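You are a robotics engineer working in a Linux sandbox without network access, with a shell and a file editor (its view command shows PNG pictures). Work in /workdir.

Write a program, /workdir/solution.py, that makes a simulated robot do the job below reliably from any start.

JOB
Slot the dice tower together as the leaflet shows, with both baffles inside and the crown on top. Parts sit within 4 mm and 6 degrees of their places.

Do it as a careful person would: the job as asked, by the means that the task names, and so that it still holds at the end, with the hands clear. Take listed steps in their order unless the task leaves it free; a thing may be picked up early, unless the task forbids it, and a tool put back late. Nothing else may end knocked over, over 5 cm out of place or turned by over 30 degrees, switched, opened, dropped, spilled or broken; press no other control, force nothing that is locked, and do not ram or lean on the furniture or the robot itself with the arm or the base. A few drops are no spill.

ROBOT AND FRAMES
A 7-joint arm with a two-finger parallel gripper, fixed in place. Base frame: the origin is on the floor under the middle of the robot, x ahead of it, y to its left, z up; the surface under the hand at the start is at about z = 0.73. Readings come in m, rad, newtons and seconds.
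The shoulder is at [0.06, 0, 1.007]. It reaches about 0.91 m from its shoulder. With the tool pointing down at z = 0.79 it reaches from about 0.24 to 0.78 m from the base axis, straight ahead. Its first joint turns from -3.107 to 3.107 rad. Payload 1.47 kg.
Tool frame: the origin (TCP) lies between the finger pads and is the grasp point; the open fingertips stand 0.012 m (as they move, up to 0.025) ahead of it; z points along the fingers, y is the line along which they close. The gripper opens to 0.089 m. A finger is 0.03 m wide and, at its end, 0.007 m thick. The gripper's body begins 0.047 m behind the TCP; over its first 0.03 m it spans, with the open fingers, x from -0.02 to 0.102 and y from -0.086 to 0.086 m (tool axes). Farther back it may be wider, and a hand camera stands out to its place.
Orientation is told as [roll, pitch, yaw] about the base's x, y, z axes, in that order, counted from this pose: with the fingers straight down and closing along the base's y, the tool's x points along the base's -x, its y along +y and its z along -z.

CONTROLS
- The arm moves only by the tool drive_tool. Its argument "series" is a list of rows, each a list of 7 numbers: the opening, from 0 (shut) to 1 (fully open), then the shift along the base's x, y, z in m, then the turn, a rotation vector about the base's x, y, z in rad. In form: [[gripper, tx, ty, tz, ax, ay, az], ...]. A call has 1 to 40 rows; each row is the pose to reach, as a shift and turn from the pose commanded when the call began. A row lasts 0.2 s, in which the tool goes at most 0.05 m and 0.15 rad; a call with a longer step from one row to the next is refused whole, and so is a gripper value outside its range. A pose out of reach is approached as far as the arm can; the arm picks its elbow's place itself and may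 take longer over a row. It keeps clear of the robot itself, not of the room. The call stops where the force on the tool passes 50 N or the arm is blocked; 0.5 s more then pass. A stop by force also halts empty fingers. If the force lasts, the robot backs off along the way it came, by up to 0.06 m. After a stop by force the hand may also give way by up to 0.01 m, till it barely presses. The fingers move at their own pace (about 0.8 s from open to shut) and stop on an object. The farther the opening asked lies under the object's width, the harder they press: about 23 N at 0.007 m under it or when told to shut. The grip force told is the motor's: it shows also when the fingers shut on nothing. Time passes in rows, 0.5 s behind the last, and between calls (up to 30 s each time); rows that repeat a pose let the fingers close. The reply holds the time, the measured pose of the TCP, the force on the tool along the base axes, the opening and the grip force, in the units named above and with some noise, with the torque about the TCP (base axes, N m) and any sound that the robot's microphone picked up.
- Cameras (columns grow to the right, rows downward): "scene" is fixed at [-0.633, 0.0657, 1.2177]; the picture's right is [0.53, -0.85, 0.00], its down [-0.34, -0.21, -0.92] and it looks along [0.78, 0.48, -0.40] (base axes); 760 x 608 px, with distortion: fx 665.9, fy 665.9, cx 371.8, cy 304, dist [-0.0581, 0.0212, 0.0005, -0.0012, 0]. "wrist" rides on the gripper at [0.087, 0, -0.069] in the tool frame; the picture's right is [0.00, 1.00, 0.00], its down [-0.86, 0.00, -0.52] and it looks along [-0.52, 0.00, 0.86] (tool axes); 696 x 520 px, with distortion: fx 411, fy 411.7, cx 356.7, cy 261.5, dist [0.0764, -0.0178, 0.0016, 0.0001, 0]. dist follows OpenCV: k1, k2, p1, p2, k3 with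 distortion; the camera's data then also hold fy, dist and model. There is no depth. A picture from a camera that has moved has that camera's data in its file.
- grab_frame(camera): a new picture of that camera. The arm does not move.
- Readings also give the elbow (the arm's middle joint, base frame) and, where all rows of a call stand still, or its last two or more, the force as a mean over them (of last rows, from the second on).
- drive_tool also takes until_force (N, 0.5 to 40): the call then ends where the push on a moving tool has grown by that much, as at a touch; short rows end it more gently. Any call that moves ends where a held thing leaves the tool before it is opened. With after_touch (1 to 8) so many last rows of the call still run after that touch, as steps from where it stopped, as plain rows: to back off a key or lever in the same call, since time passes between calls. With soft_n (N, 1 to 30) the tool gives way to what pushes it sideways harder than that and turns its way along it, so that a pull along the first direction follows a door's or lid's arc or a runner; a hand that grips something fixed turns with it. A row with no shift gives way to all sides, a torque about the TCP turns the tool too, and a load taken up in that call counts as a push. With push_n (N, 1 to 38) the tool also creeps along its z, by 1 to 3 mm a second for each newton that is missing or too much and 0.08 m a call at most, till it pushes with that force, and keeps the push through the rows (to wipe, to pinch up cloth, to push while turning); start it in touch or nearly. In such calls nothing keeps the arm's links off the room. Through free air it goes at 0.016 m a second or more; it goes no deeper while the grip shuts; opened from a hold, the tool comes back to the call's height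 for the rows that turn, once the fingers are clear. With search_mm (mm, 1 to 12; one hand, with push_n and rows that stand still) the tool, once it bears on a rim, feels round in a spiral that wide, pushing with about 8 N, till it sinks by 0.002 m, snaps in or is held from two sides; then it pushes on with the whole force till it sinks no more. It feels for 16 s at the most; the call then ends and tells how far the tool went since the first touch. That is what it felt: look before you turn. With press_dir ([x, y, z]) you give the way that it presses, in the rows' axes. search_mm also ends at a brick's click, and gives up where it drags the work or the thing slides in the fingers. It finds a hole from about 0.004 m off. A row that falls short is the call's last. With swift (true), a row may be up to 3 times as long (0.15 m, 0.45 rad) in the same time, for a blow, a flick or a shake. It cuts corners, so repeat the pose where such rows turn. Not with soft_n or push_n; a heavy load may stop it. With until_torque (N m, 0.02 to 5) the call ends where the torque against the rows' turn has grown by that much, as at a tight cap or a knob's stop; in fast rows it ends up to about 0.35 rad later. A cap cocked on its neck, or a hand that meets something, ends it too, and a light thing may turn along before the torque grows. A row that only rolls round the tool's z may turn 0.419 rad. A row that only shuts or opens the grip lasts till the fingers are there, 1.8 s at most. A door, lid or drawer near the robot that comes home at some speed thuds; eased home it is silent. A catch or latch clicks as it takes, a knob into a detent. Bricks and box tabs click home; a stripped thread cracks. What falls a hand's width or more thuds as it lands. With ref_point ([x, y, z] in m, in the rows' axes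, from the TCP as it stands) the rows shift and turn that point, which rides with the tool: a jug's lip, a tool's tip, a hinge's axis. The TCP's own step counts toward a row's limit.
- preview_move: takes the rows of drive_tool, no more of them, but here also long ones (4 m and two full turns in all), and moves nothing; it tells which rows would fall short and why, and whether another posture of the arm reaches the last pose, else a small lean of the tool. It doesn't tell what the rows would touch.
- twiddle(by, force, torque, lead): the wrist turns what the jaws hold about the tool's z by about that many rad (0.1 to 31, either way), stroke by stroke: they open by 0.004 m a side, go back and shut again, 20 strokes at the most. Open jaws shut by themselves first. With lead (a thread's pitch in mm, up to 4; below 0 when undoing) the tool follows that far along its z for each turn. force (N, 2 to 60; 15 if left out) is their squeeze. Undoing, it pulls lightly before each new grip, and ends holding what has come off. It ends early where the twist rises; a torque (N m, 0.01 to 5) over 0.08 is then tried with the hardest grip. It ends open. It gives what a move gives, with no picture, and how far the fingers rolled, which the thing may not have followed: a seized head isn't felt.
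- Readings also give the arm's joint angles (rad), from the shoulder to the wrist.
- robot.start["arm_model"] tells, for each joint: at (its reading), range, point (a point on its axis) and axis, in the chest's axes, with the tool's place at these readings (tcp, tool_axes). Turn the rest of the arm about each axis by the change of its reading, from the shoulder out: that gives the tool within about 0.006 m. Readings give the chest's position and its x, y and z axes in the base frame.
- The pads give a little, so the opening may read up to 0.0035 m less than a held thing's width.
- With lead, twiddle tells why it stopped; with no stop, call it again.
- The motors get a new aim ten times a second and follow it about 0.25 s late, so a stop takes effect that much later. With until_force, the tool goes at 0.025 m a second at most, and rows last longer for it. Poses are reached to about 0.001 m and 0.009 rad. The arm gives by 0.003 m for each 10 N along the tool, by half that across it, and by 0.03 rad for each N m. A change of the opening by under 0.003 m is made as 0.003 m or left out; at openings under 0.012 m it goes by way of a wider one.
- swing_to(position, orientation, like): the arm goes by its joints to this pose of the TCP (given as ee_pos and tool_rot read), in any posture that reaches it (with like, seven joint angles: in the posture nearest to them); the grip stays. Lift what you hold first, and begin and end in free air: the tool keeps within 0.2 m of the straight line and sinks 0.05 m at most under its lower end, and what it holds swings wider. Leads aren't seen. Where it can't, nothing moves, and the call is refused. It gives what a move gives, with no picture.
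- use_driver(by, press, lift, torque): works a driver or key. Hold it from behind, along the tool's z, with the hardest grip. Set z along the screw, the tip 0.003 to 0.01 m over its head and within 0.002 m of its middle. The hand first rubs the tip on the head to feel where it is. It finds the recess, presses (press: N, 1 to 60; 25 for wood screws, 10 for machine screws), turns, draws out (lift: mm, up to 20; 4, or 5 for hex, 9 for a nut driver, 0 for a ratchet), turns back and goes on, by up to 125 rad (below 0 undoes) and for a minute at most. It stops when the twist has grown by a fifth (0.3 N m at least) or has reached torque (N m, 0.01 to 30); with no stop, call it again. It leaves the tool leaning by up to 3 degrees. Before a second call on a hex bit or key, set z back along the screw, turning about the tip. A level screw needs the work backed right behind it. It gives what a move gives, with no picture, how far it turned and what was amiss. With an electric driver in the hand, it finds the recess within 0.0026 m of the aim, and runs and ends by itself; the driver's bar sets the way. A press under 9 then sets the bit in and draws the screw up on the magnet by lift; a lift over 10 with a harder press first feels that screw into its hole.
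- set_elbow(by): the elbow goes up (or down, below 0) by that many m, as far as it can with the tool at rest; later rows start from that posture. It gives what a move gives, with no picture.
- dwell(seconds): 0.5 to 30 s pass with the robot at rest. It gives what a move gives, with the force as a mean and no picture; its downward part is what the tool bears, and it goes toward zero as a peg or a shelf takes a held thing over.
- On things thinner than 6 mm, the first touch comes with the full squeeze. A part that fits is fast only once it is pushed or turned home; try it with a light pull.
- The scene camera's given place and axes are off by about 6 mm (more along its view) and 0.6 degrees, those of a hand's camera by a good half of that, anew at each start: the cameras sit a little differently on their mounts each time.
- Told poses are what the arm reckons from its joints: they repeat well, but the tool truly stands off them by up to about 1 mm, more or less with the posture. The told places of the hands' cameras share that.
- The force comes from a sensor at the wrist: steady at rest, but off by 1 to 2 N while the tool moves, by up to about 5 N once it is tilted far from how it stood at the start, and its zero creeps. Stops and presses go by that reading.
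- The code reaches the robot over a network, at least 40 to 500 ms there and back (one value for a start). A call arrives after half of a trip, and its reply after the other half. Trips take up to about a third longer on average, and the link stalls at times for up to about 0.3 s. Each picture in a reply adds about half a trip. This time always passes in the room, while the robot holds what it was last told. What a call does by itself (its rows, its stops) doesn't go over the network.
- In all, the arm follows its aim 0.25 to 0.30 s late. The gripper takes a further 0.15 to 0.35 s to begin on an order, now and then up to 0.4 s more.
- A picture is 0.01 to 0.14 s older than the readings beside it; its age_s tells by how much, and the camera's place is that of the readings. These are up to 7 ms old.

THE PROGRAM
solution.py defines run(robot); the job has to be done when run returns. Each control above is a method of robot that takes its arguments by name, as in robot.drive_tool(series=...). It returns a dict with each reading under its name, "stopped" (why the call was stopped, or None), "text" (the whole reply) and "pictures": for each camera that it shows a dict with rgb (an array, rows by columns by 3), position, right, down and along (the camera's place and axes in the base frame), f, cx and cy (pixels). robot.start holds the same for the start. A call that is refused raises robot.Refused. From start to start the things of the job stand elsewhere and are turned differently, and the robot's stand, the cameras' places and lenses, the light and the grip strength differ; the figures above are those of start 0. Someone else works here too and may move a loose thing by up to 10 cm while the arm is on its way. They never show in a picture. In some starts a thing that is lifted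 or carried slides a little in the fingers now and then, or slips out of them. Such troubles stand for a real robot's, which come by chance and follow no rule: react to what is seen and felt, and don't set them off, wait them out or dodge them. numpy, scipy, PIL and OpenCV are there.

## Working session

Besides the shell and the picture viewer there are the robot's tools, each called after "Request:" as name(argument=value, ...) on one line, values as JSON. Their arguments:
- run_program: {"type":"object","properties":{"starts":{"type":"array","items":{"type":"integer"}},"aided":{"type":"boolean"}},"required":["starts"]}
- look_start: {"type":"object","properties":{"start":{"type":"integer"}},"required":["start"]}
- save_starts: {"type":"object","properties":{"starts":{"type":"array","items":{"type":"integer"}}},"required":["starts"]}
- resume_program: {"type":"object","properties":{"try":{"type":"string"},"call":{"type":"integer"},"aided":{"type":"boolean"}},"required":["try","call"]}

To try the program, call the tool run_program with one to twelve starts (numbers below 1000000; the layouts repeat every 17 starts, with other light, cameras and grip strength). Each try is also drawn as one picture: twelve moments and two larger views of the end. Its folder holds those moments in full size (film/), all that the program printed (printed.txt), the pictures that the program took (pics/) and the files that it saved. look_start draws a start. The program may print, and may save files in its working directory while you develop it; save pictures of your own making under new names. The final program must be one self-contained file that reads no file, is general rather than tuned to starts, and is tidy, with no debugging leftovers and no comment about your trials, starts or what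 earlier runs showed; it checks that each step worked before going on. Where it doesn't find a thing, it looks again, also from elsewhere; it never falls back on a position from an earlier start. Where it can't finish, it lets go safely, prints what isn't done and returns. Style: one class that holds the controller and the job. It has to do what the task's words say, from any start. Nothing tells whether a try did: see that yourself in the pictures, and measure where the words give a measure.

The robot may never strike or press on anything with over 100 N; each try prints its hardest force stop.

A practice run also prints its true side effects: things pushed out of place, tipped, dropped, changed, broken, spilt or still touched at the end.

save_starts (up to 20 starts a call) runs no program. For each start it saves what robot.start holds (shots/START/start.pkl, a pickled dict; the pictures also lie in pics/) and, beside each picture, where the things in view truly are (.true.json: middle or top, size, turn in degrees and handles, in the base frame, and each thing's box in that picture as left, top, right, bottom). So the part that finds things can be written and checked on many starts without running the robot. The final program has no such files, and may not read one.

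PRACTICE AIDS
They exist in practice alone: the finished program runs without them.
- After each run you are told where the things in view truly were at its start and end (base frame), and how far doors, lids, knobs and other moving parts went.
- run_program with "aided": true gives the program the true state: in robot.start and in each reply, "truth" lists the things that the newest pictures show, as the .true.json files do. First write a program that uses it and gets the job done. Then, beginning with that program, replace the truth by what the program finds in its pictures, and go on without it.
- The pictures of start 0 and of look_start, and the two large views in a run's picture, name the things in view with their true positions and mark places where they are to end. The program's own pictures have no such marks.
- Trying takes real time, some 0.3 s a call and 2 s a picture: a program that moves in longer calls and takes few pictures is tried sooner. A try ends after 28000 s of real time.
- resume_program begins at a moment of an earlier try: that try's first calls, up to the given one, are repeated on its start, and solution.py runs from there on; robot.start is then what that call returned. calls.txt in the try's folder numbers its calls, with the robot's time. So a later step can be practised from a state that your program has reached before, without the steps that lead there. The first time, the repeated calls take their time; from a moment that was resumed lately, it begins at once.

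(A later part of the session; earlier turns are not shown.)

```bash
cd /workdir/dev; sed -n 431,840p src/d_job.py
```

```text
            free = (lengths >= thing.lift) & (clearance(moves, body, others) > 8)
            last = free.argmax() if free.any() else len(free) - 1
            swept = (body + moves[:last + 1, None, :3, 3]).reshape(-1, 3)
            rubbing = sum(inside(form.solids, carry(inv(P), swept)).sum() for form, P in others)
            choices.append((rubbing + lengths[last] / 5 + 4 * len(choices), moves[last]))
            if rubbing == 0 and way[2] > 0.9:
                break
        return min(choices, key=lambda choice: choice[0])[1]

    def choose_grip(self, thing, T, grips, routes, fitted=()):
        """The plan that is easiest for taking the thing at T and bringing it along a route, if there is one."""
        there = self.scenery(thing, *fitted)
        here = there if any(np.hypot(*apart(T, route[-1])) < 50 for route in routes) else self.scenery(thing)
        out, plans = np.eye(4) if thing.placed else self.way_out(thing, T), []
        for cost, grasp in grips:
            gape = self.gape(thing, grasp)
            taking = self.ease([T @ grasp @ pose(z=-back) for back in (0, 25, 60)] + [out @ T @ grasp], gape, here)
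            for route in routes if taking > 3 else ():
                setting = self.ease([goal @ grasp for goal in route], gape, there)
                if setting > 3:
                    plans.append(SimpleNamespace(cost=cost + 250 / taking + 250 / setting, grasp=grasp, out=out,
                                                 route=route))
        return min(plans, key=lambda plan: plan.cost, default=None)

    def plan_setting(self, part, T):
        """A plan for setting the part in the tower. Only a wall can go in with a makeshift grip."""
        wall = part.kind == "wall"
        turns = (0,) if wall else (0, 180)
        routes = [[self.tower @ part.seat @ pose(z=up, yaw=turn) for up in part.stages] for turn in turns]
        plan = self.choose_grip(part, T, self.grips(part), routes, () if wall else (self.base, *self.placed))
        return plan or (self.choose_grip(part, T, self.makeshift_grips(part), routes) if wall else None)

    def building_ease(self, T):
        """How easily the hand gets at the baffles' slots and the tower's top with the base there."""
        racked = [(part.shape, part.T) for part in self.plates if part.kind == "panel" and not part.placed]
        racked.append((self.leaflet, self.board.T))
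        eases = []
        for part in self.parts:
            if not part.placed and part.kind != "wall":
                grasps = [grasp for cost, grasp in self.grips(part) if cost in (0, 16)]
                stages = (0, 40, 80) if part.kind == "baffle" else (part.stages[0] + 10,)
                ways = [np.array([T @ part.seat @ pose(z=up) @ grasp for up in stages]) for grasp in grasps]
                tools = max(ways, key=lambda way: reach_margin(way).min())
                eases.append(self.ease(tools, 18, racked) if part.kind == "baffle" else reach_margin(tools).min())
                # A stretched arm can't bend its elbow round the post.
                eases.append(3 * (118 - heading(wrist_of(tools[-1]))))
        return min(eases)

    def choose_site(self):
        """A free place near the base at which the tower can be built."""
        racks = shape(*self.board.shape.solids[1:])
        obstacles = [(racks if form is self.board.shape else form, pose(z=50) @ T) for form, T in self.scenery(self.base)]
        footprint, sites = skin([[(-112, -56, 10), (112, 56, 34)]]), []
        for x, y, turn, skew in itertools.product(range(-30, 31, 15), range(-110, 71, 15), (0, 180), (0, -14, 14)):
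            T = self.board.T @ pose(x, y, 0, turn + skew)
            free = clearance((pose(z=50) @ T)[None], footprint, obstacles)[0]
            if free > 10:
                distance, angle = apart(self.base.T, T)
                crown = norm((T @ self.crown.seat)[:2, 3] - self.crown.T[:2, 3])
                merit = min(self.building_ease(T), 20) + min(free, 20) / 3 + min(crown, 160) / 15
                sites.append((merit - distance / 25 - angle / 30, T))
        if not sites:
            raise Setback("there is no room for the base")
        return max(sites, key=lambda site: site[0])[1]

    # ---- taking and setting

    def approach(self, thing, grasp):
        """Brings the open fingers to a little before the grasp, and measures the thing from there."""
        self.set_opening(self.gape(thing, grasp))
        self.travel(thing.T @ grasp @ pose(z=-65))
        spread = (2, 2, 1, 1.5, 1.5, 1.5) if thing is self.crown else (1, 1.5, 0.5, 0.5, 0.1, 0.7)
        seen = self.refit([thing], [self.snap()], spread, least=0.4)
        if not seen.good and seen.count > 40:
            raise Setback(f"the {thing.name} isn't where it was")
        self.glide(thing.T @ grasp @ pose(z=-58))

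    def seize(self, thing, grasp):
        self.glide(thing.T @ grasp, 25, until_force=5)
        if apart(self.tool, thing.T @ grasp)[0] < 3:
            self.set_opening(0)
        if self.opening > 0 or abs(self.width - self.span(thing, grasp)) > 3.8:
            raise Setback(f"the fingers didn't get the {thing.name}")
        self.held, self.grip = thing, inv(grasp)

    def take(self, thing, plan):
        """Lifts the thing; if it stood upright and slides far in the fingers, grips it afresh."""
        self.place_elbow([thing.T @ plan.grasp] + [goal @ plan.grasp for goal in plan.route])
        self.approach(thing, plan.grasp)
        racked = self.racked(thing)
        for attempt in range(4):
            self.seize(thing, plan.grasp)
            self.glide(plan.out @ self.tool, 30)
            self.measure_load(self.snap())
            slide, tilt = apart(plan.grasp, inv(self.grip))
            firm = slide < (12 if thing.kind in ("wall", "panel") else 6) and tilt < 3
            if firm or attempt == 3 or thing.T[2, 2] < 0.99:
                return
            if racked and (inv(thing.T) @ self.tool @ self.grip)[2, 3] > 15:
                thing.T, racked = thing.T @ pose(y=8, z=16), False
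                self.glide(thing.T @ pose(z=8) @ inv(self.grip), 20)
            self.set_down(thing.T)

    def measure_load(self, view):
        """Measures how the held thing sits in the fingers; it may have turned or slid down between them."""
        load, down = self.held, -view.tool[2, :3]
        frame = view.tool @ pose(z=12, pitch=np.degrees(np.arctan2(down[0], down[2])))
        view.riders, overview, scenery = view.riders[:1], self.overview(), self.scenery()
        expected, results = view.tool @ self.grip, []
        for slide in range(0, 36, 5):
            T = pose(*frame[:3, 2] * slide) @ expected
            result = fit([(load.shape, T)], frame, [view, overview], (0.4, 0.5, 2, 1, 2, 0.5), scenery)
            T = result.motion @ T
            results.append((result.share - 0.03 * min(apart(T, expected)[0], 4), T))
        merit, T = max(results, key=lambda result: result[0])
        if merit > 0.3:
            T = fit([(load.shape, T)], frame, [view], (0.3, 0.4, 0.5, 0.4, 0.4, 0.4), scenery).motion @ T
            self.grip = inv(view.tool) @ T
        view.riders.append((load.shape, view.tool @ self.grip))

    def set_down(self, T):
        self.glide(pose(z=5) @ T @ inv(self.grip), 25, until_force=8)
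        self.glide(pose(z=-0.5) @ T @ inv(self.grip), 8, until_force=8)
        self.let_go()

    def let_go(self):
        thing, self.held = self.held, None
        thing.T = self.tool @ self.grip
        self.set_opening(self.gape(thing, inv(self.grip)))

    def back_off(self):
        """Draws the open fingers off what they held: along that thing if they point about along it."""
        axis = self.grip[:3, 2]
        self.glide(self.tool @ pose(*65 * (axis if axis[2] < -0.8 else -UP)), 40)

    def shift(self, thing, plan):
        """Carries the thing to where the plan's route ends and leaves it there."""
        self.take(thing, plan)
        try:
            self.travel(plan.route[0] @ inv(self.grip))
        except Setback:
            self.put_back()
            raise
        self.measure_load(self.snap())
        self.set_down(plan.route[-1])
        self.back_off()

    def site_base(self):
        """Moves the base to where the tower can be built, unless it stands at such a place."""
        if self.building_ease(self.base.T) > 12 and self.base.T[2, 2] > 0.9998:
            return
        site = self.choose_site()
        plan = self.choose_grip(self.base, self.base.T, self.grips(self.base), [[pose(z=50) @ site, site]])
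        if plan is None:
            raise Setback("the base can't be taken")
        self.shift(self.base, plan)

    def retrieve(self, part):
        """Lays a fallen part where it can be gripped for setting."""
        routes = [[pose(z=35) @ T, T] for T in self.rests(part) if self.plan_setting(part, T)]
        grips = self.makeshift_grips(part)
        plan = self.get_at(part, lambda T: self.choose_grip(part, T, grips, routes))
        self.shift(part, plan)
        if not self.examine(part):
            raise Setback(f"the {part.name} didn't stay where it was put")

    def get_at(self, part, planner):
        """The planner's plan for the part; a baffle or panel that has none is first drawn out of where it lies."""
        plan = planner(part.T)
        if plan is None and part.kind in ("baffle", "panel") and not self.racked(part) and not self.in_tower(part):
            self.drag(part, *self.choose_drag(part, planner))
            plan = planner(part.T)
        if plan is None:
            raise Setback(f"the {part.name} can't be taken where it lies")
        return plan

    def touches(self, part):
        """Poses in which the shut fingertips bear on the part over its middle: (lean, the tool's pose)."""
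        ray = carry(part.T, part.shape.hull.mean(0)) + np.outer(np.arange(120), UP)
        top, scenery = ray[inside(part.shape.solids, carry(inv(part.T), ray))][-1], self.scenery(part)
        for yaw, (pitch, roll) in itertools.product(range(0, 360, 20), DRAG_LEANS):
            tool = pointing_down(pose(*top, yaw, pitch, roll))
            tool = tool @ pose(*np.sign(tool[2, :2].round(3)) * [15, 7], -fingertip(0))
            if self.ease([tool, tool @ pose(z=-50)], 0, scenery) > 3:
                yield np.hypot(pitch, roll), tool

    def choose_drag(self, part, planner):
        """A touch and a level move that bring the part to where it has a plan, or else toward the open."""
        touches, scenery, choices = list(self.touches(part)), self.scenery(part), []
        middle, lodged = carry(part.T, part.shape.hull.mean(0)), self.buried(part, part.T)
        to_board = inv(self.board.T)
        limits = np.maximum(np.abs(carry(to_board, middle)[:2]), (280, 160))
        for length, bearing in itertools.product((30, 60, 100), range(0, 360, 30)):
            way = pose(yaw=bearing + 13 * self.setbacks)[:3, 0] * length
            moves = [pose(*way * share) for share in (0.25, 0.5, 0.75, 1)]
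            if (np.abs(carry(to_board, middle + way)[:2]) > limits).any():
                continue
            eases = [self.ease([move @ tool for move in moves[1::2]], 0, scenery) for _, tool in touches]
            ways = [(lean + 250 / ease, tool) for ease, (lean, tool) in zip(eases, touches) if ease > 3]
            if ways:
                cost, tool = min(ways, key=lambda way: way[0])
                rubbing = [max(self.buried(part, move @ part.T) - lodged, 0) for move in moves]
                plan = planner(moves[-1] @ part.T) if rubbing[-1] == 0 else None
                free = room((middle + way + 60 * UP)[None, None], scenery, 90)[0]
                cost += (plan.cost + length / 4 if plan else 500 - 2 * free - length / 2) + 400 * sum(rubbing)
                choices.append((cost, tool, moves[-1]))
        if not choices:
            raise Setback(f"the {part.name} can't be drawn out of where it lies")
        return min(choices, key=lambda choice: choice[0])[1:]

    def drag(self, part, touch, move):
        """Draws the part along under the shut fingertips; one that stands on edge tips over."""
        self.place_elbow([touch, move @ touch])
        self.set_opening(0)
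        self.travel(touch @ pose(z=-50))
        self.glide(pose(z=5) @ touch, 20, until_force=4)
        self.glide(pose(z=-6) @ touch, 8, until_force=4)
        self.glide(move @ self.tool, 15, push_n=6, press_dir=[0, 0, -1])
        self.glide(pose(z=20) @ self.tool, 30)
        part.T = move @ part.T
        if not self.examine(part):
            raise Setback(f"the {part.name} has tipped or turned")

    def align(self, part):
        """Measures the held part and the tower in one picture; tells whether the tower is where it was."""
        view = self.snap()
        self.measure_load(view)
        standing = [self.base] if part.kind == "wall" else self.placed
        seen = self.refit(standing, [view], (1.2, 1.2, 0.6, 0.1, 0.1, 0.4), self.tower @ part.seat, 0.38)
        if seen.good:
            self.tower = seen.motion @ self.tower
            if self.base not in standing:
                self.base.T = seen.motion @ self.base.T
        return seen.share > 0.3 or seen.count < 60

    def hook(self, part, side):
        """Poses over the seat that ease a wall into its groove with one corner first, or that catch one wall
        with the crown and draw it toward the other."""
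        if part.kind == "wall":
            foot = pose(z=-WALL_HEIGHT)
            return [foot @ pose(side * x, 0, z, pitch=side * tilt) @ inv(foot)
                    for x, z, tilt in ((-3.5, 27, 4), (-3.5, 18, 4), (2, 18, 4), (2, 12, 0))]
        splay = max(apart(self.walls[0].T, self.walls[1].T)[0] / 2 - WALL_Y, 0)
        return [pose(0, side * y, z, roll=side * tilt)
                for y, z, tilt in ((-splay - 3, 21, 5), (-splay - 3, 11.5, 5), (splay + 2, 11.5, 5), (splay + 2, 6, 0))]

    def way_in(self, part, stage, following, aside):
        """The tool's poses from one of the part's stages to the next."""
        seat = self.tower @ part.seat
        ways = [[pose(z=stage), pose(z=max(following, stage - 30))]]
        if part.kind in ("wall", "crown") and following == part.stages[-1]:
            ways = [self.hook(part, side) for side in (1, -1)]
        if part.kind == "panel" and stage == part.stages[1]:
            # A panel keeps a little away from the baffles' ends while it passes them.
            seat = self.tower @ pose(2 * np.sign(part.seat[0, 3] - TOWER_X)) @ part.seat
        # The crown draws the walls upright over the base.
        end = self.base.T @ part.seat if part is self.crown and following == part.stages[-1] else seat
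        ways = [np.array([seat @ pose(*aside) @ T for T in way] + [end @ pose(z=following)]) @ inv(self.grip)
                for way in ways]
        return max(ways, key=lambda way: reach_margin(way).min())

    def feel_along(self, part, way, home):
        """Moves the part through the tool poses, stopping at a touch; tells whether it got through."""
        for goal in way[:-1]:
            self.glide(goal, 6, until_force=7)
            if apart(self.tool, goal)[0] > 3:
                return False
        self.glide(way[-1], 15, until_force=7)
        aim = way[-1] @ self.grip
        if home and part is self.crown:
            self.measure_load(self.snap())
        distance, angle = apart(self.tool @ self.grip, aim)
        return distance < (part.slack if home else 3) and angle < 3

    def insert(self, part):
        """Slides the held part home, stage by stage; where it catches, tries a little to the side."""
        for stage, following in zip(part.stages, part.stages[1:]):
            for aside in ((0, 0), (0, 0), (0, 1.4), (0, -1.4), (1.5, 0), (-1.5, 0), (3, 0), (-3, 0)):
                if not self.align(part) and stage == part.stages[0]:
                    raise Setback("the tower isn't where it was")
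                start, *way = self.way_in(part, stage, following, aside)
                self.glide(start, 20)
                if self.feel_along(part, way, following == part.stages[-1]):
                    break
                self.glide(start, 20, until_force=10)
            else:
                self.glide(self.tower @ part.seat @ pose(z=part.stages[0] + 8) @ inv(self.grip), 25, until_force=10)
                raise Setback(f"the {part.name} doesn't go in")

    def fetch(self, part):
        """Takes the part with a grip in which it can be set."""
        if part.kind == "wall":
            taken = [np.sign(wall.seat[1, 3]) for wall in self.walls if wall.placed]
            far = np.sign((self.base.T[:3, 3] - SHOULDER) @ self.base.T[:3, 1])
            part.seat[1, 3] = WALL_Y * (-taken[0] if taken else far)
        # Of two like parts, the one nearer to where it goes in is taken.
        entry = self.tower @ part.seat @ pose(z=200)
        twin = min((p for p in self.parts if p.shape is part.shape and not p.placed), key=lambda p: apart(p.T, entry)[0])
        part.T, twin.T = twin.T, part.T
        plan = self.plan_setting(part, part.T)
        if plan is None:
            self.retrieve(part)
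            plan = self.plan_setting(part, part.T)
        if plan is None:
            raise Setback(f"the {part.name} can't be taken and set within reach")
        part.seat = inv(self.tower) @ plan.route[-1] @ pose(z=-part.stages[-1])
        self.take(part, plan)

    def set_part(self, part):
        if self.held is part:
            self.place_elbow([self.tower @ part.seat @ pose(z=part.stages[0]) @ inv(self.grip)])
        else:
            self.fetch(part)
        self.travel(self.tower @ part.seat @ pose(z=part.stages[0] + 8) @ inv(self.grip))
        self.insert(part)
        self.let_go()
        part.placed = True
        self.back_off()
        if part.kind == "baffle":
            self.push_home(part)

    def push_home(self, baffle):
        """Pushes the baffle that was just let go to the ends of its slots, with the shut fingertips."""
        start, touch = self.tool, inv(self.grip)
        touch[:3, 3] = 0, 0, fingertip(0) - 1.5
        self.set_opening(0)
        self.glide(self.tower @ baffle.seat @ touch, 12, until_force=6)
        self.glide(start, 40)

    def straighten(self, wall):
        """Pinches a leaning wall at its top and stands it upright."""
        seat = self.base.T @ wall.seat
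        plan = self.choose_grip(wall, wall.T, self.grips(wall), [[seat]])
        if plan is not None:
            self.place_elbow([seat @ plan.grasp])
            self.approach(wall, plan.grasp)
            self.seize(wall, plan.grasp)
            self.glide(seat @ pose(y=-0.3 * np.sign(wall.seat[1, 3])) @ plan.grasp, 8, until_force=7)
            self.let_go()
            self.back_off()

    def put_back(self):
        """Leaves what the hand holds where it was taken."""
        if self.held is not None:
            with contextlib.suppress(Setback):
                self.travel(pose(z=25) @ self.held.T @ inv(self.grip))
        if self.held is not None:
            self.set_down(self.held.T)
            self.back_off()

    def regroup(self):
        """After a setback, frees the hand and brings the arm into the open."""
        if self.held is not next((part for part in self.parts if not part.placed), None):
            self.put_back()
        if self.held is None:
            self.set_opening(min(self.width + 10, 89))
            if self.ease([self.tool @ pose(z=-50)], self.width, self.scenery()) > 3:
                self.glide(self.tool @ pose(z=-50), 40)
        self.swing_elbow(False)

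    def assemble(self):
        self.survey()
        if not self.placed and self.held is None:
            self.site_base()
        for part in self.parts:
            if not part.placed:
                self.inspect_tower()
                leaning = [wall for wall in self.walls if wall.placed and abs(self.offset(wall)[1]) > 3]
                if leaning and self.held is None:
                    for wall in leaning:
                        self.straighten(wall)
                    self.inspect_tower()
                self.set_part(part)
        self.inspect_tower()

    def faults(self):
        """What the last inspection shows to be out of tolerance."""
        for part in self.parts:
            middle = pose(*part.shape.hull.mean(0))
            step = step_of(inv(middle) @ nudge(self.offset(part)) @ middle)
            if norm(step[:3]) > 4 or norm(step[3:]) > 6:
                yield f"the {part.name} is {norm(step[:3]):.0f} mm and {norm(step[3:]):.0f} degrees off its place"

    def build(self):
        """Assembles the tower, going on afresh after each setback; tells what isn't done."""
        troubles = []
        for self.setbacks in range(MOST_SETBACKS):
            try:
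                if self.setbacks:
                    self.regroup()
                self.assemble()
                return list(self.faults())
            except (Setback, self.robot.Refused) as setback:
                print("Setback:", setback)
                troubles.append(str(setback))
                if troubles[-5:] == troubles[-1:] * 5:
                    break
        with contextlib.suppress(Setback, self.robot.Refused):
            self.put_back()
            self.regroup()
        missing = [f"the {part.name} isn't set" for part in self.parts if not part.placed]
        return missing or ["the tower couldn't be checked"]

    def run(self):
        faults = self.build()
        print("Not done: " + "; ".join(faults) if faults else "The dice tower is complete.")


def run(robot):
    DiceTower(robot).run()
```

```bash
cd /workdir/dev; cat src/b_vision.py; cat lg.sh; cat src/z_dev.py | head -110
```

```text
# ---------------------------------------------------------------- vision

def make_view(picture):
    """A picture with its lens and its camera's pose as the robot tells it."""
    told = pose(*np.multiply(picture["position"], 1e3))
    left, _, right = np.linalg.svd(np.array([picture[axis] for axis in ("right", "down", "along")]).T)
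    told[:3, :3] = left @ right
    rgb = np.ascontiguousarray(picture["rgb"][..., :3], np.uint8)
    lens = np.array([[picture["f"], 0, picture["cx"]], [0, picture.get("fy", picture["f"]), picture["cy"]],
                     [0, 0, 1]])
    return SimpleNamespace(rgb=rgb, tones=cv2.GaussianBlur(16 * np.sqrt(rgb, dtype=np.float32), None, 0.6),
                           lens=lens, dist=np.array(picture.get("dist", np.zeros(5)), float),
                           told=told, T=told, tool=None, riders=[])


def project(view, points):
    """The points' pixels, far off the picture for those that the camera doesn't face."""
    local = carry(inv(view.T), points)
    depth = np.maximum(local[..., 2], 1e-3)
    x, y = local[..., 0] / depth, local[..., 1] / depth
    k1, k2, p1, p2, k3 = view.dist
    r2 = np.minimum(x * x + y * y, 2.0)
    gain = 1 + r2 * (k1 + r2 * (k2 + r2 * k3))
    bent = np.stack([x * gain + 2 * p1 * x * y + p2 * (r2 + 2 * x * x),
                     y * gain + 2 * p2 * x * y + p1 * (r2 + 2 * y * y)], -1)
    return np.where(r2[..., None] < 2.0, bent * np.diag(view.lens)[:2] + view.lens[:2, 2], -1e4)


def sights(view, pixels):
    """Unit rays through the pixels, in the camera's frame."""
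    flat = cv2.undistortPoints(np.asarray(pixels, float).reshape(-1, 1, 2), view.lens, view.dist)
    rays = np.c_[flat.reshape(-1, 2), np.ones(len(flat))]
    return rays / norm(rays, axis=1, keepdims=True)


def visible(view, points, others=(), border=5):
    """Which points show in the picture, behind neither the hand nor any of the (shape, pose) pairs."""
    pixels = project(view, points)
    seen = (pixels > border).all(1) & (pixels < np.array(view.rgb.shape[1::-1]) - border).all(1)
    eye = view.T[:3, 3]
    points = points + 0.4 * (eye - points) / norm(eye - points, axis=1, keepdims=True)
    for form, T in [*others, *view.riders]:
        to_local = inv(T)
        starts, end = carry(to_local, points[seen]), carry(to_local, eye)
        seen[seen] = ~np.any([pierced(solid, starts, end) for solid in form.solids], axis=0)
    return seen


def sample(image, pixels):
    pixels = pixels.astype(np.float32)
    return cv2.remap(image, pixels[..., 0], pixels[..., 1], cv2.INTER_LINEAR,
                     borderMode=cv2.BORDER_REPLICATE)


def chroma(rgb):
    """Red over green, and green over blue, whatever the brightness."""
    red, green, blue = np.moveaxis(rgb.astype(np.float32), -1, 0)
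    return (red - green) / (red + green + 8), (green - blue) / (green + blue + 8)


def edge_profiles(view, points, tangents, frame, span):
    """Edge strength across each model edge, in half pixels, and how steps of the frame shift the edge."""
    pixels = project(view, points)
    along = project(view, points + 0.1 * tangents) - pixels
    along /= norm(along, axis=1, keepdims=True) + 1e-12
    across = along[:, ::-1] * [-1, 1]
    line = pixels[:, None] + np.arange(-span - 0.5, span + 0.6, 0.5)[:, None] * across[:, None]
    tones = sum(sample(view.tones, line + shift * along[:, None]) for shift in (-2, -1, 0, 1, 2)) / 5
    strength = norm(tones[:, 2:] - tones[:, :-2], axis=2)
    moved = [project(view, carry(frame @ nudge(0.01 * step) @ inv(frame), points)) for step in np.eye(6)]
    return strength, np.stack([((m - pixels) * across).sum(1) * 100 for m in moved], 1)


def nearest_edges(strength, expected, span):
    """Where each profile has its best peak near the expected offset, and whether it has one."""
    offsets = np.arange(1, strength.shape[1] - 1) / 2 - span
    before, middle, after = strength[:, :-2], strength[:, 1:-1], strength[:, 2:]
    peaks = (middle >= before) & (middle > after) & (middle > 2.0)
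    merit = peaks * np.sqrt(middle) * np.exp(-0.5 * ((offsets - expected[:, None]) / 1.2) ** 2)
    best = np.arange(len(merit)), merit.argmax(1)
    bend = np.minimum(before[best] - 2 * middle[best] + after[best], -1e-6)
    return offsets[best[1]] + 0.25 * (before[best] - after[best]) / bend, middle[best] * (merit[best] > 0.05)


def search_step(strength, slopes, spread, span):
    """The step, within about twice the spread, that lays most model edges on picture edges."""
    random = np.random.default_rng(0)
    keep = random.permutation(len(slopes))[:500]
    merit, slopes = strength[keep] / (strength[keep] + 8), slopes[keep]
    merit[:, [0, -1]] = merit.mean()
    best = np.zeros((1, 6))
    for scale in (1.0, 0.4, 0.15, 0.06):
        steps = np.vstack([best, best[random.integers(len(best), size=2500)]
                           + random.normal(size=(2500, 6)) * spread * scale])
        columns = np.rint(2 * (steps @ slopes.T + span)).astype(int).clip(0, merit.shape[1] - 1)
        scores = merit[np.arange(len(merit)), columns].mean(1)
        scores -= 0.002 * ((steps / (spread + 1e-9)) ** 2).sum(1)
        best = steps[np.argsort(-scores)[:12]]
    return best[0]


def fit(parts, frame, views, spread, others=(), rounds=3):
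    """Moves the (shape, pose) parts as one until their edges lie on those of the pictures.

    The spread tells how far they may be off, along and about the frame's axes. Returns the motion,
    the share of visible edge points that found an edge, and the number of visible points.
    """
    spread = np.array(spread, float)
    motion, total, share, count = np.eye(4), np.zeros(6), 0.0, 0
    for round_ in range(rounds):
        placed = [(form, motion @ T) for form, T in parts]
        points = np.vstack([carry(T, form.points) for form, T in placed])
        tangents = np.vstack([form.tangents @ T[:3, :3].T for form, T in placed])
        span = 40 if round_ == 0 else 6
        data = []
        for view in views:
            rays = points - view.T[:3, 3]
            seen = visible(view, points, [*placed, *others])
            seen &= norm(np.cross(rays, tangents), axis=1) > 0.1 * norm(rays, axis=1)
            if seen.any():
                data.append(edge_profiles(view, points[seen], tangents[seen], motion @ frame, span))
        count = sum(len(slopes) for _, slopes in data)
        if count < 12:
            return SimpleNamespace(motion=np.eye(4), share=0.0, count=count)
        strength, slopes = (np.vstack(column) for column in zip(*data))
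        step = search_step(strength, slopes, spread, span) if round_ == 0 else np.zeros(6)
        stiffness = np.diag(2.0 / (spread + 1e-4) ** 2)
        for _ in range(6):
            found, height = nearest_edges(strength, slopes @ step, span)
            weight = height / (height + 6) / (1 + ((found - slopes @ step) / 0.6) ** 2) ** 2
            step = np.linalg.solve(slopes.T * weight @ slopes + stiffness,
                                   slopes.T * weight @ found - stiffness @ total)
        share = np.mean((np.abs(found - slopes @ step) < 0.8) & (height > 3))
        total += step
        motion = motion @ frame @ nudge(step) @ inv(frame)
    return SimpleNamespace(motion=motion, share=share, count=count)


def hand_eye(views):
    """The camera's true pose in its told frame, from features that several views share."""
    sift, features, pairs = cv2.SIFT_create(2500, contrastThreshold=0.01), [], []
    for view in views:
        keys, marks = sift.detectAndCompute(cv2.cvtColor(view.rgb, cv2.COLOR_RGB2GRAY), None)
        features.append((sights(view, np.array([key.pt for key in keys]) - 0.25), marks))
    for i, j in itertools.combinations(range(len(views)), 2):
        matches = cv2.BFMatcher().knnMatch(features[i][1], features[j][1], k=2)
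        good = [(a.queryIdx, a.trainIdx) for a, b in matches if a.distance < 0.75 * b.distance]
        if len(good) >= 8 and apart(views[i].told, views[j].told)[0] > 30:
            first, second = np.array(good).T
            pairs.append([views[i].told, views[j].told, features[i][0][first], features[j][0][second]])

    def meeting(step, told_a, told_b, rays_a, rays_b):
        A, B = told_a @ nudge(step), told_b @ nudge(step)
        a, b, baseline = rays_a @ A[:3, :3].T, rays_b @ B[:3, :3].T, B[:3, 3] - A[:3, 3]
        normal = np.cross(a, b)
        size = norm(normal, axis=1)
        far_a, far_b = ((np.cross(baseline, ray) * normal).sum(1) / size ** 2 for ray in (b, a))
        miss = normal @ baseline / size / (np.abs(far_a) + np.abs(far_b)) * 2 * views[0].lens[0, 0]
        return miss, A[2, 3] + far_a * a[:, 2]

    def misses(step):
        return np.concatenate([meeting(step, *pair)[0] for pair in pairs] + [step / [9, 9, 9, 1, 1, 1]])

    step = np.zeros(6)
    for limit in (25, 6, 2.5):
        for pair in pairs:
            miss, height = meeting(step, *pair)
            keep = (np.abs(miss) < limit) & (np.abs(height - TABLE - 100) < 140)
            pair[2:] = pair[2][keep], pair[3][keep]
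        step = least_squares(misses, step, loss="soft_l1", f_scale=0.5).x
    return nudge(step)


def top_view(views, centre, reach, cell, paint, others=()):
    """The mean of paint(rgb) over the views, on a level grid about the centre; 0 where none sees."""
    axis = np.arange(-reach, reach + 1, cell)
    grid = np.stack([*np.meshgrid(axis, axis), np.zeros((len(axis),) * 2)], -1) + centre
    total, count = 0.0, 1e-3
    for view in views:
        seen = visible(view, grid.reshape(-1, 3), others).reshape(grid.shape[:2])
        colours = sample(cv2.GaussianBlur(view.rgb, None, 1.5), project(view, grid))
        total, count = total + paint(colours) * seen, count + seen
    return (total / count).astype(np.float32), grid


def distinct(scored, count):
    """The best of the (score, pose) pairs that differ from one another."""
    chosen = []
    for score, T in sorted(scored, key=lambda pair: -pair[0]):
        if all(np.hypot(*apart(T, other)) > 15 for _, other in chosen):
            chosen.append((score, T))
    return chosen[:count]


def best_places(image, grid, pattern, size, yaws, count):
    """Level poses at which pattern(x, y) best matches the top view, the best first."""
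    cell = grid[0, 1, 0] - grid[0, 0, 0]
    x, y = np.meshgrid(*[np.arange(-(size // cell), size // cell + 1) * cell] * 2)
    places = []
    for yaw in yaws:
        c, s = np.cos(np.radians(yaw)), np.sin(np.radians(yaw))
        stamp = pattern(c * x + s * y, c * y - s * x).astype(np.float32)
        scores = cv2.filter2D(image, -1, stamp / np.abs(stamp).sum(), borderType=cv2.BORDER_CONSTANT)
        at = np.unravel_index(scores.argmax(), scores.shape)
        places.append((float(scores[at]), pose(*grid[at], yaw)))
    return distinct(places, count)


def greenness(rgb):
    red, yellow = chroma(rgb)
    return np.clip((yellow - red - 0.07) / 0.04, -1, 1) * (np.abs(red + yellow) < 0.3) * (rgb.max(-1) > 20)


def rectangle(x, y, half_x, half_y):
    return (np.abs(x) < half_x) & (np.abs(y) < half_y)


def contrast(plus, minus):
    return plus / plus.sum() - minus / minus.sum()


def board_pattern(x, y):
    felt = rectangle(x, y, 300, 180) & ~rectangle(np.abs(x) - 215, y + 30, 60, 125)
    return contrast(felt, rectangle(x, y, 330, 210) & ~felt)


def base_pattern(x, y):
    wood = rectangle(x, y, 112, 56) & ~rectangle(x - 53, y, 51, 48)
    return contrast(wood, rectangle(x, y, 128, 72) & ~wood)


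def crown_pattern(x, y):
    wood = rectangle(x, y, 53, 50) & ~rectangle(x, y, 45, 42)
    return contrast(wood, rectangle(x, y, 68, 65) & ~rectangle(x, y, 58, 55) | rectangle(x, y, 36, 33))



def likeness(rgb, colour, rack):
    """From -1 to 1: how well the pixels match a colour, which is given as it differs from the racks'."""
    red, yellow, dimmest, brightest = colour
    off = np.subtract(chroma(rgb), np.add(chroma(rack), [red, yellow]).reshape(2, 1, 1))
    light = rgb.sum(-1) / rack.sum()
    match = 3 - 2 * np.hypot(*off) / (0.035 + 0.3 * np.hypot(red, yellow))
    return np.min([match, 12 * (light - dimmest), 12 * (brightest - light)], axis=0).clip(-1, 1)


def silhouette(view, things):
    """The pixels that the (shape, pose) pairs cover."""
    mask = np.zeros(view.rgb.shape[:2], np.uint8)
    for form, T in things:
        for solid in form.solids:
            pixels = project(view, carry(T, skin([bounds(solid)], 30)))
            pixels = pixels[pixels[:, 0] > -1e4]
            if len(pixels):
                cv2.fillConvexPoly(mask, cv2.convexHull(pixels.round().astype(np.int32)), 1)
    return mask > 0


def likely_poses(form, views, masks, board, count):
    """Poses on and about the board, at any tilt, in which the shape fills out what the masks show.

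    A mask is positive where a view shows the thing, negative where it doesn't, and 0 where it can't tell.
    """
    low, cell, size = np.array([-440.0, -320.0, -12.0]), 4.0, np.array([220, 160, 68])
    cells = np.moveaxis(np.indices(size), 0, -1).reshape(size[0], -1, 3) * cell + low
    total, weight = 0.0, 1.0
    for view, mask in zip(views, masks):
        value = sample(np.pad(mask.astype(np.float32), 1), project(view, carry(board, cells)) + 1)
        total, weight = total + value, weight + np.abs(value)
    volume = np.pad((total / weight).reshape(size), 1, constant_values=-1)
    middle = form.hull.mean(0)
    body = filling(form, 120) - middle
    rim = (filling(form, 600) - middle) * np.where(np.ptp(form.hull, axis=0) > 10, 1.25, 1)
    points = np.vstack([body, rim[~inside(form.solids, rim + middle)][:80]])

    def remoteness(centres):
        return norm((np.abs(centres[..., :2]) - [280, 160]).clip(0), axis=-1) / 400

    def merit(centres, turns):
        at = (points @ turns.as_matrix().transpose(0, 2, 1) + centres[:, None] - low) / cell + 1
        values = volume[tuple(np.moveaxis(np.rint(at).clip(0, size + 1).astype(int), -1, 0))]
        return values[:, :len(body)].mean(1) - 0.5 * values[:, len(body):].mean(1) - remoteness(centres)

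    random = np.random.default_rng(0)
    odds = (total / weight - remoteness(cells)).clip(0.01).ravel() ** 5
    centres = cells.reshape(-1, 3)[random.choice(len(odds), 3000, p=odds / odds.sum())]
    angles = random.uniform(0, 360, centres.shape)
    turns = Rotation.from_euler("ZYX", angles - angles % [1, 90, 90], degrees=True)
    flips = Rotation.from_rotvec([[0, 0, 0], [180, 0, 0], [0, 180, 0], [0, 0, 180], [0, 0, 90]], degrees=True)
    merits = merit(centres, turns)
    for keep, rounds, scale in ((1500, 15, 14), (500, 30, 7), (150, 60, 3), (80, 80, 1.2)):
        best = np.argsort(-merits)[:keep]
        centres, turns, merits = centres[best], turns[best], merits[best]
        for _ in range(rounds):
            steps = random.normal(0, scale, (keep, 6)) * (random.random((keep, 6)) < 0.6)
            moved = centres + steps[:, :3]
            turned = (turns * flips[random.choice(5, keep, p=[0.84, 0.04, 0.04, 0.04, 0.04])]
                      * Rotation.from_rotvec(steps[:, 3:], degrees=True))
            new = merit(moved, turned)
            better = new > merits
            centres[better], turns[better], merits[better] = moved[better], turned[better], new[better]
    poses = [board @ nudge(np.r_[centre, turn.as_rotvec(degrees=True)]) @ pose(*-middle)
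             for centre, turn in zip(centres, turns)]
    return distinct(zip(merits, poses), count)
#!/bin/bash
# lg.sh RUN [from-pattern] [to-pattern]
f=$(ls -d /workdir/runs/$1* | head -1)/log.txt
grep -v "find crown\|find base" $f | sed 's/stopped in row \([0-9]*\): the force on the tool changed.*/TOUCH row \1/' | sed -n "/${2:-.}/,/${3:-zzzz}/p" | cut -c1-${W:-170}



# ================= development trailer =================
import warnings; warnings.simplefilter('ignore')
import time as _time, pickle as _pickle, traceback as _tb, re as _re
_S = dict(n=0, pics=0, fits=[], t0=_time.process_time(), log=None, truth=None)
def _p(*a):
    if _S['log'] is None: _S['log']=open('log.txt','w')
    print(*a,file=_S['log'],flush=True)
def _show(T): return np.round(np.r_[T[:3,3],Rotation.from_matrix(T[:3,:3]).as_euler('ZYX',degrees=True)],1).tolist()
def _swivel(r):
    T=told_tool(r); w=T[:3,3]-246.8*T[:3,2]-SHOULDER; e=np.array(r['elbow'])*1e3-SHOULDER
    return -cross2(w[:2]/norm(w[:2]),e[:2])
class _Bot:
    def __init__(s, r): s.r=r; s.start=r.start; s.Refused=r.Refused
    def __getattr__(s, k):
        f=getattr(s.r,k)
        def g(**kw):
            _S['n']+=1
            try: r=f(**kw)
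            except s.Refused as e:
                _p('  REFUSED',k,str(e)[:300]); raise
            if k=='grab_frame':
                _S['pics']+=1
                for p in r['pictures'].values(): p['n']=_S['pics']
                if r.get('truth'):
                    t=r['truth']; t=t['things'] if isinstance(t,dict) else t
                    now={(x['name'][:11],*[round(c*1e3) for c in x['centre']],x.get('yaw'),x.get('tilt')) for x in t if 'centre' in x}
                    new=now-(_S['truth'] or set()); _S['truth']=now|(_S['truth'] or set())
                    if new: _p('   truth',sorted(new,key=str))
            elif k=='preview_move': _p(f"  #{_S['n']} preview {r['text'][-300:]}")
            else:
                extra=' '.join(l for l in r['text'].split('\n') if (':' not in l[:16] or 'reach' in l or 'sound' in l) and not l.startswith('joints allow'))
                _p(f"  #{_S['n']} t{r['clock']:.0f} {k if k!='drive_tool' else len(kw['series'])} {kw.get('until_force','')} {np.round(np.array(r['ee_pos'])*1e3,1).tolist()} F{r['ft_force']} w{r['width']*1e3:.1f} J{np.round(r['joint angles'],1).tolist()} sw{_swivel(r):.0f}".replace(', ',' '), r['stopped'] or '', extra[:150])
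            return r
        return g
_make_view=make_view
def make_view(p):
    v=_make_view(p); v.n=p.get('n',0); return v
_fit=fit
def fit(parts,frame,views,spread,others=(),**kw):
    r=_fit(parts,frame,views,spread,others,**kw)
    st=[f.name for f in _tb.extract_stack()[:-1] if f.name not in('refit','g','<listcomp>','<genexpr>')]
    names=[_S['names'].get(id(f),'?') for f,_ in parts]
    if st[-1] not in ('best_guess','measure_load'): _p(f"    fit{len(_S['fits'])} {st[-1]} {'+'.join(n[:8] for n in names)} v{[v.n for v in views]} share {r.share:.2f} n {r.count} step {np.round(step_of(inv(frame)@r.motion@frame),2).tolist()}".replace(', ',' '))
    _S['fits'].append(dict(parts=[(_S['names'].get(id(f)),T) for f,T in parts],others=[(_S['names'].get(id(f)),T) for f,T in others],frame=frame,spread=spread,motion=r.motion,kw=kw,
        share=r.share,fn=st[-1],views=[dict(n=v.n,T=v.T,told=v.told,tool=v.tool,riders=v.riders) for v in views]))
    return r
_hand_eye=hand_eye
def hand_eye(*a):
    r=_hand_eye(*a); _p('    hand_eye',np.round(step_of(r),2).tolist()); return r
def _wrap(name,after=None):
    f=getattr(DiceTower,name,None)
    if f is None: return
    def g(self,*a,**k):
        _p(f"> {name}",*[x.name for x in a if hasattr(x,'kind')],f"cpu {_time.process_time()-_S['t0']:.0f}")
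        r=f(self,*a,**k)
        if after: after(self,r,a)
        return r
    setattr(DiceTower,name,g)
def _state(s,r=None,a=None):
    for t in (s.board,s.base,*s.parts):
        if t.T is not None and (t.placed or t.kind in('board','base','crown')): _p('     ',t.name,np.round(step_of(inv(s.base.T@t.seat)@t.T),1).tolist() if t.placed else _show(t.T))
for _n in ('survey','inspect_tower'): _wrap(_n,_state)
_tk=DiceTower.take
def _t(s,thing,plan):
    _p('     plan cost %.0f grasp'%plan.cost,_show(plan.grasp),'tool',np.round(coordinates(thing.T@plan.grasp)).tolist(),'->',np.round(coordinates(plan.route[-1]@plan.grasp)).tolist(),'out',plan.out[:3,3].round().tolist()); return _tk(s,thing,plan)
DiceTower.take=_t
_bg=DiceTower.best_guess
def _b(s,thing,guesses,views,*a):
    k=len(_S['fits']); r=_bg(s,thing,guesses,views,*a)
    _p(f'     guess {thing.name} fit{k}..',' '.join('%.0f'%(100*f['share']) for f in _S['fits'][k+1::2]),'->',_show(thing.T) if r else None); return r
DiceTower.best_guess=_b
for _n in ('site_base','take','set_part','let_go','align','insert','set_down','straighten','regroup','search','retrieve','examine','put_back','drag','push_home'): _wrap(_n)
_ml=DiceTower.measure_load
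def _m(self,view):
    g=self.grip; k=len(_S['fits']); _ml(self,view); e=step_of(inv(g)@self.grip)
    _p(f"     load fit{k}..",' '.join('%.0f'%(100*f['share']) for f in _S['fits'][k:]),'change',np.round(e,1).tolist(),'centre',np.round(carry(view.tool@self.grip,self.held.shape.hull.mean(0))).tolist())
DiceTower.measure_load=_m
_drive=DiceTower.drive
def _d(self,tools,**k):
    r=_drive(self,tools,**k); e=step_of(inv(tools[-1])@self.tool)
    if k or not r or norm(e[:3])>1.2: _p('     arrived' if r else '     NOT ARRIVED',np.round(e,2).tolist())
    return r
DiceTower.drive=_d
_si=Setback.__init__
def _s2(self,*a):
    _p('!! SETBACK',*a); _si(self,*a); j=_S.get('job')
    if j:
        _S.setdefault('states',[]).append(dict(why=a,tower=j.tower,things={t.name:(t.T,t.placed,getattr(t,'seat',None)) for t in (j.board,j.base,*j.parts)}))
        _pickle.dump(_S['states'],open('states.pkl','wb'))
Setback.__init__=_s2
def run(robot):
    job=_S['job']=DiceTower(_Bot(robot))
    _S['names']={id(t.shape):t.name for t in (job.board,job.base,*job.parts)}; _S['names'][id(job.leaflet)]='leaflet'
    try: getattr(job,'main',job.run)()
    except Exception:
        _p(_tb.format_exc()); print(_tb.format_exc()[-100:])
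        job.robot.grab_frame(camera='wrist'); job.robot.grab_frame(camera='scene')
    finally:
        _pickle.dump(dict(pics=_S['pics'],fits=_S['fits'],mount=job.mount,err=job.mount_error),open('fits.pkl','wb'))
        print('cpu %.0f calls %d pics %d'%(_time.process_time()-_S['t0'],_S['n'],_S['pics']))
```

```bash
cd /workdir/dev; W=230 ./lg.sh 022_start37 . 'SETBACK' | tail -50; grep -n "leant" ../runs/022*/log.txt | cut -c1-330 | head -30
```

```text
     arrived [-0.59, 0.31, -0.33, 0.23, 0.01, -0.32]
  #353 t1059 3  [128.7 267.5 773.6] F[-0.7 0.4 -0.3] w6.0 J[1.0 -0.2 0.4 2.9 0.2 0.4 1.0] sw-22  
  #354 t1062 14  [128.4 267.4 818.7] F[-0.4 0.0 -0.9] w6.0 J[1.1 -0.4 0.3 2.9 0.2 0.6 1.0] sw-31  
     load fit513.. 58 57 41 41 33 33 33 34 53 change [1.3, 0.8, 0.5, 0.4, -0.3, 0.5] centre [119.0, 312.0, 801.0]
  #357 t1077 23  [171.8 451.1 1024.6] F[-0.3 -0.4 -0.6] w6.0 J[0.9 -0.1 0.4 1.9 0.0 1.2 1.5] sw-7  
> insert crown cpu 176
> align crown cpu 176
     load fit522.. 67 63 49 34 29 27 31 32 48 change [-0.3, -0.1, 0.4, 0.0, 0.5, -0.0] centre [182.0, 496.0, 1007.0]
    fit531 align second s+second s+lower ba+lower ba+blue end+red end  v[112] share 0.66 n 490 step [0.17 0.39 0.27 -0.01 0.01 -0.07]
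  #360 t1080 5  [171.5 450.3 1017.7] F[-0.5 -0.1 -0.5] w6.0 J[0.9 -0.1 0.4 2.0 0.0 1.2 1.5] sw-7  
  #361 t1083 13 7 [171.5 451.1 1003.8] F[-0.4 0.0 -0.5] w6.0 J[0.9 -0.1 0.4 2.0 0.0 1.2 1.5] sw-6  
     arrived [0.14, -0.37, 0.52, 0.16, 0.05, 0.09]
  #362 t1085 2 7 [171.5 451.1 1004.0] F[-0.4 -0.1 -0.6] w6.0 J[0.9 -0.1 0.4 2.0 0.0 1.2 1.5] sw-6  
     arrived [0.14, -0.38, 0.32, 0.16, 0.05, 0.09]
> align crown cpu 177
     load fit532.. 65 63 46 40 31 29 30 32 44 change [-0.1, -0.0, 0.1, 0.0, 0.1, -0.0] centre [181.0, 496.0, 987.0]
    fit541 align second s+second s+lower ba+lower ba+blue end+red end  v[114] share 0.68 n 455 step [-0.2 -0.26 0.04 0.05 -0.01 0.27]
  #365 t1088 5  [169.9 444.8 1000.6] F[-0.3 0.0 -0.9] w6.0 J[0.9 -0.1 0.4 2.1 0.1 1.1 1.5] sw-16  
  #366 t1091 10 7 [170.5 444.6 991.1] F[-0.5 0.1 -0.3] w6.0 J[0.9 -0.1 0.4 2.1 0.1 1.0 1.5] sw-15  
     arrived [0.0, 0.02, -0.48, 0.02, 0.09, 0.28]
  #367 t1093 7 7 [171.3 450.9 990.4] F[-0.8 -0.1 -0.7] w6.0 J[0.9 -0.1 0.4 2.1 0.1 1.0 1.5] sw-13  
     arrived [-0.48, 0.16, 0.24, 0.02, 0.09, 0.28]
  #368 t1094 4 7 [172.4 453.7 988.9] F[-0.7 -0.3 -0.8] w6.0 J[0.9 -0.0 0.4 2.0 0.0 1.2 1.5] sw-3  
     arrived [0.04, -0.07, 0.35, -0.08, -0.09, -0.21]
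  #369 t1096 2 7 [172.5 451.9 988.1] F[-1.0 0.4 -0.4] w6.0 J[0.9 -0.0 0.4 2.0 0.0 1.2 1.5] sw-4  
     arrived [-0.02, 0.17, 0.05, -0.07, 0.18, -0.21]
     load fit542.. 65 62 51 39 31 34 34 39 50 change [-0.0, 0.1, 0.1, -0.1, -0.1, 0.2] centre [182.0, 497.0, 970.0]
> let_go cpu 179
  #372 t1099 3  [172.5 451.9 988.1] F[-0.4 0.1 -0.2] w16.1 J[0.9 -0.0 0.4 2.0 0.0 1.2 1.5] sw-4  
  #373 t1103 15  [172.2 452.0 1053.2] F[-0.5 0.0 -0.5] w16.1 J[0.9 -0.1 0.4 1.8 0.0 1.3 1.5] sw-6  
> inspect_tower cpu 179
  #374 t1107 14  [224.3 410.5 1038.9] F[-0.2 -0.1 -0.4] w16.1 J[0.7 -0.2 0.3 2.1 0.3 1.2 2.1] sw-23  
  #376 t1112 20  [273.6 524.2 1038.5] F[-0.5 0.3 -0.6] w16.1 J[0.8 0.5 0.4 1.2 -0.0 1.6 0.9] sw31  
    fit551 inspect_tower base v[118 119] share 0.72 n 843 step [-0.27 -0.6 0.17 0.01 0.02 -0.04]
    fit552 inspect_tower second s v[118 119] share 0.82 n 283 step [0.77 1.16 -0.74 -0.15 -0.12 -0.31]
    fit553 inspect_tower second s v[118 119] share 0.84 n 321 step [0.31 1.07 -0.66 -0.3 -0.08 -0.28]
    fit554 inspect_tower lower ba v[118 119] share 0.71 n 76 step [1.48 -0.93 2.61 0.04 -0.13 0.06]
    fit555 inspect_tower lower ba v[118 119] share 0.78 n 73 step [0.3 1.28 0.81 -0.01 0.18 0.01]
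    fit556 inspect_tower blue end v[118 119] share 0.84 n 165 step [0.72 -0.52 -1.42 0.01 0.02 0.23]
    fit557 inspect_tower red end  v[118 119] share 0.63 n 123 step [1.21 1.15 -0.19 -0.09 -0.08 0.13]
    fit558 inspect_tower crown v[118 119] share 0.56 n 531 step [-0.09 1.55 -2.02 -0.2 0.25 0.47]
      board [132.4, 453.0, 739.0, 2.2, -0.0, -0.1]
      base [127.9, 507.6, 739.9, 168.5, 0.2, 0.1]
      first side wall [0.8, 1.2, -0.7, -0.2, -0.1, -0.3]
      second side wall [0.3, 1.1, -0.7, -0.3, -0.1, -0.3]
      upper baffle [1.5, -0.9, 2.6, 0.0, -0.1, 0.1]
      lower baffle [0.3, 1.3, 0.8, -0.0, 0.2, 0.0]
      blue end panel [0.7, -0.5, -1.4, 0.0, 0.0, 0.2]
      red end panel [1.2, 1.2, -0.2, -0.1, -0.1, 0.1]
      crown [-0.1, 1.5, -2.0, -0.2, 0.3, 0.5]
```

```bash
cd /workdir/dev; f=../runs/022_start37/log.txt; n=$(grep -n SETBACK $f | head -1 | cut -d: -f1); grep -v "^    fit\|guess" $f | sed -n "1,$((n+25))p" | cut -c1-330 | grep -n "" | sed -n '12,95p'; ls ../runs/022_start37; ls ../runs | tail -15
```

```text
12:  #18 t57 26  [45.5 416.7 913.1] F[0.2 0.0 0.2] w88.8 J[1.5 -0.1 0.1 2.3 0.0 1.0 -0.0] sw-2  
13:  #20 t64 27  [129.4 497.6 913.8] F[-0.4 -0.8 0.3] w88.8 J[1.4 0.1 0.0 2.0 0.1 0.9 1.9] sw-0  
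14:    hand_eye [-2.48, 1.22, -1.31, -0.11, -0.07, -0.11]
15:> search blue end panel cpu 30
16:> examine blue end panel cpu 34
17:  #22 t89 9  [99.8 559.6 1096.9] F[0.2 -0.3 0.2] w88.8 J[1.5 0.3 0.0 1.3 -0.0 1.6 1.5] sw3  
18:  #23 t91 swing_to  [99.8 559.3 1096.9] F[0.0 -0.6 0.3] w88.8 J[0.8 0.5 1.0 1.2 -0.4 1.6 1.7] sw64  
19:  #24 t98 25  [-61.3 467.1 1028.1] F[0.2 -0.5 -0.1] w88.8 J[0.3 0.5 1.7 1.9 -0.4 1.3 -0.1] sw137  
20:  #25 t103 24  [-182.5 473.3 926.3] F[3.2 -3.1 1.5] w88.8 J[0.7 1.0 1.6 2.0 -0.8 1.1 -1.4] sw215  
21:     arrived [-0.14, -1.36, -0.32, 0.14, -0.19, -0.04]
22:  #27 t112 37  [-146.3 483.9 931.2] F[-9.1 4.0 36.7] w88.3 J[0.3 0.3 1.6 2.4 -0.4 0.2 0.8] sw79  
23:     NOT ARRIVED [11.96, -17.52, -8.91, -2.22, 0.31, -2.0]
24:!! SETBACK the arm was held up on its way
25:> regroup cpu 35
26:> put_back cpu 35
27:  #28 t114 3  [-145.9 483.6 931.0] F[-8.5 2.7 37.6] w88.1 J[0.3 0.3 1.6 2.4 -0.4 0.2 0.8] sw77  
28:  #29 t117 12  [-122.9 453.0 952.4] F[-3.1 0.4 -0.3] w88.3 J[-0.2 0.4 2.0 2.6 -0.5 0.2 0.9] sw109  
29:     NOT ARRIVED [-12.26, 15.28, 10.76, 2.44, -0.08, 2.08]
30:  #30 t120 12  [101.2 559.2 1096.6] F[-0.2 -0.2 0.1] w88.8 J[0.7 0.6 1.2 1.2 -0.5 1.7 0.5] sw85  
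31:     arrived [-0.45, 1.37, 0.4, 0.0, 0.0, -0.2]
32:  #31 t122 swing_to  [101.5 559.2 1096.2] F[-0.2 -0.3 0.2] w88.8 J[1.4 0.3 0.1 1.3 -0.0 1.6 0.2] sw4  
33:> survey cpu 35
34:  #32 t124 3  [100.9 559.4 1096.5] F[-0.1 -0.8 -0.1] w88.8 J[1.4 0.3 0.1 1.3 -0.0 1.6 0.2] sw4  
35:  #33 t129 24  [281.3 454.4 1032.4] F[-0.1 -0.3 0.6] w88.8 J[1.4 0.1 -0.1 1.8 -0.2 1.3 1.7] sw-2  
36:  #35 t133 10  [99.5 560.3 1097.4] F[-0.1 -0.5 0.1] w88.8 J[1.5 0.3 -0.0 1.3 0.0 1.6 1.5] sw-1  
37:  #36 t135 swing_to  [99.7 560.4 1096.9] F[-0.2 -0.7 -0.3] w88.8 J[0.8 0.5 1.0 1.2 -0.4 1.6 1.7] sw71  
38:  #37 t139 14  [23.1 463.2 1164.8] F[-0.1 0.1 0.2] w88.8 J[1.3 0.4 0.9 1.1 -0.7 2.2 2.5] sw42  
39:  #39 t142 12  [75.5 315.8 1027.0] F[0.1 -0.7 0.1] w88.8 J[0.9 -0.6 0.4 2.4 0.3 1.4 2.1] sw-94  
40:  #41 t149 25  [39.7 404.0 1036.5] F[0.1 -0.8 0.0] w88.8 J[1.3 -0.3 0.3 2.1 0.1 1.3 0.2] sw-24  
41:  #42 t155 25  [5.0 484.8 1043.8] F[0.1 -0.2 -0.1] w88.8 J[1.4 0.0 0.3 1.8 -0.0 1.3 -1.8] sw2  
42:  #44 t158 8  [100.3 560.2 1096.5] F[-0.5 -0.2 -0.1] w88.8 J[1.4 0.3 0.1 1.2 -0.0 1.6 -1.4] sw7  
43:  #45 t160 swing_to  [100.3 560.0 1096.5] F[0.0 -0.4 0.4] w88.8 J[0.8 0.5 1.0 1.2 -0.4 1.6 -1.2] sw71  
44:  #46 t163 12  [-154.6 498.3 1031.6] F[0.4 -0.5 0.2] w88.8 J[0.9 0.5 1.2 1.6 -0.2 1.4 -1.1] sw96  
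45:    hand_eye [-2.4, 0.4, -0.78, -0.17, -0.07, -0.15]
46:  #48 t178 12  [51.4 497.8 913.5] F[0.0 -0.4 -0.1] w88.8 J[0.5 0.3 1.2 2.0 -0.4 1.0 -1.4] sw77  
47:  #50 t184 27  [153.7 380.2 912.5] F[-0.2 -0.3 0.0] w88.8 J[0.3 -0.3 1.0 2.3 0.3 1.0 -0.0] sw-70  
48:  #52 t191 26  [172.8 448.4 912.8] F[-0.2 -0.6 -0.1] w88.8 J[-0.4 -0.4 1.6 2.2 0.6 1.0 1.8] sw-118  
49:    hand_eye [-2.87, 1.08, -1.87, -0.08, -0.02, -0.17]
50:> search blue end panel cpu 65
51:> examine blue end panel cpu 69
52:  #54 t216 13  [100.2 559.7 1097.4] F[0.1 -0.3 -0.7] w88.8 J[-0.9 -0.5 2.1 1.2 0.4 1.6 1.2] sw-73  
53:  #55 t219 swing_to  [100.2 559.9 1096.6] F[0.1 -0.3 0.0] w88.8 J[0.9 0.4 0.8 1.3 -0.3 1.6 1.7] sw47  
54:  #56 t224 23  [-3.3 496.4 1037.7] F[0.4 -0.3 -0.1] w88.8 J[0.6 0.3 1.2 1.7 -0.2 1.4 -0.2] sw58  
55:  #57 t230 22  [-92.7 440.4 984.8] F[0.2 -0.1 0.1] w88.8 J[0.4 0.5 1.6 1.9 -0.3 1.3 -1.6] sw131  
56:  #59 t236 23  [-66.6 444.6 982.9] F[0.1 -0.4 -0.1] w88.8 J[0.4 -0.0 1.4 2.0 0.1 1.2 -0.0] sw-6  
57:  #60 t241 23  [-41.8 448.8 979.5] F[-0.2 -0.5 -0.5] w88.8 J[0.4 -0.2 1.3 2.0 0.2 1.1 1.7] sw-43  
58:      board [128.3, 452.5, 738.7, 2.2, -0.0, -0.0]
59:      base [126.7, 508.2, 738.7, 1.9, -0.0, -0.0]
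60:      crown [120.4, 312.3, 738.7, 11.6, -0.2, 0.1]
61:> site_base cpu 72
62:> take base cpu 74
63:     plan cost 20 grasp [-58.0, 0.0, 52.0, -0.0, 0.0, 180.0] tool [69.0, 506.0, 791.0, 2.0, -0.0, -0.0] -> [183.0, 496.0, 791.0, 168.0, -0.0, -0.0] out [-0.0, 0.0, 50.0]
calls.txt
film
film.png
fits.pkl
log.txt
pics
printed.txt
solution.py
states.pkl
019_start33
020_start25
021_start25
022_start37
022_start38
022_start39
022_start40
022_start41
022_start42
022_start43
022_start44
022_start45
022_start46
022_start47
022_start48
```

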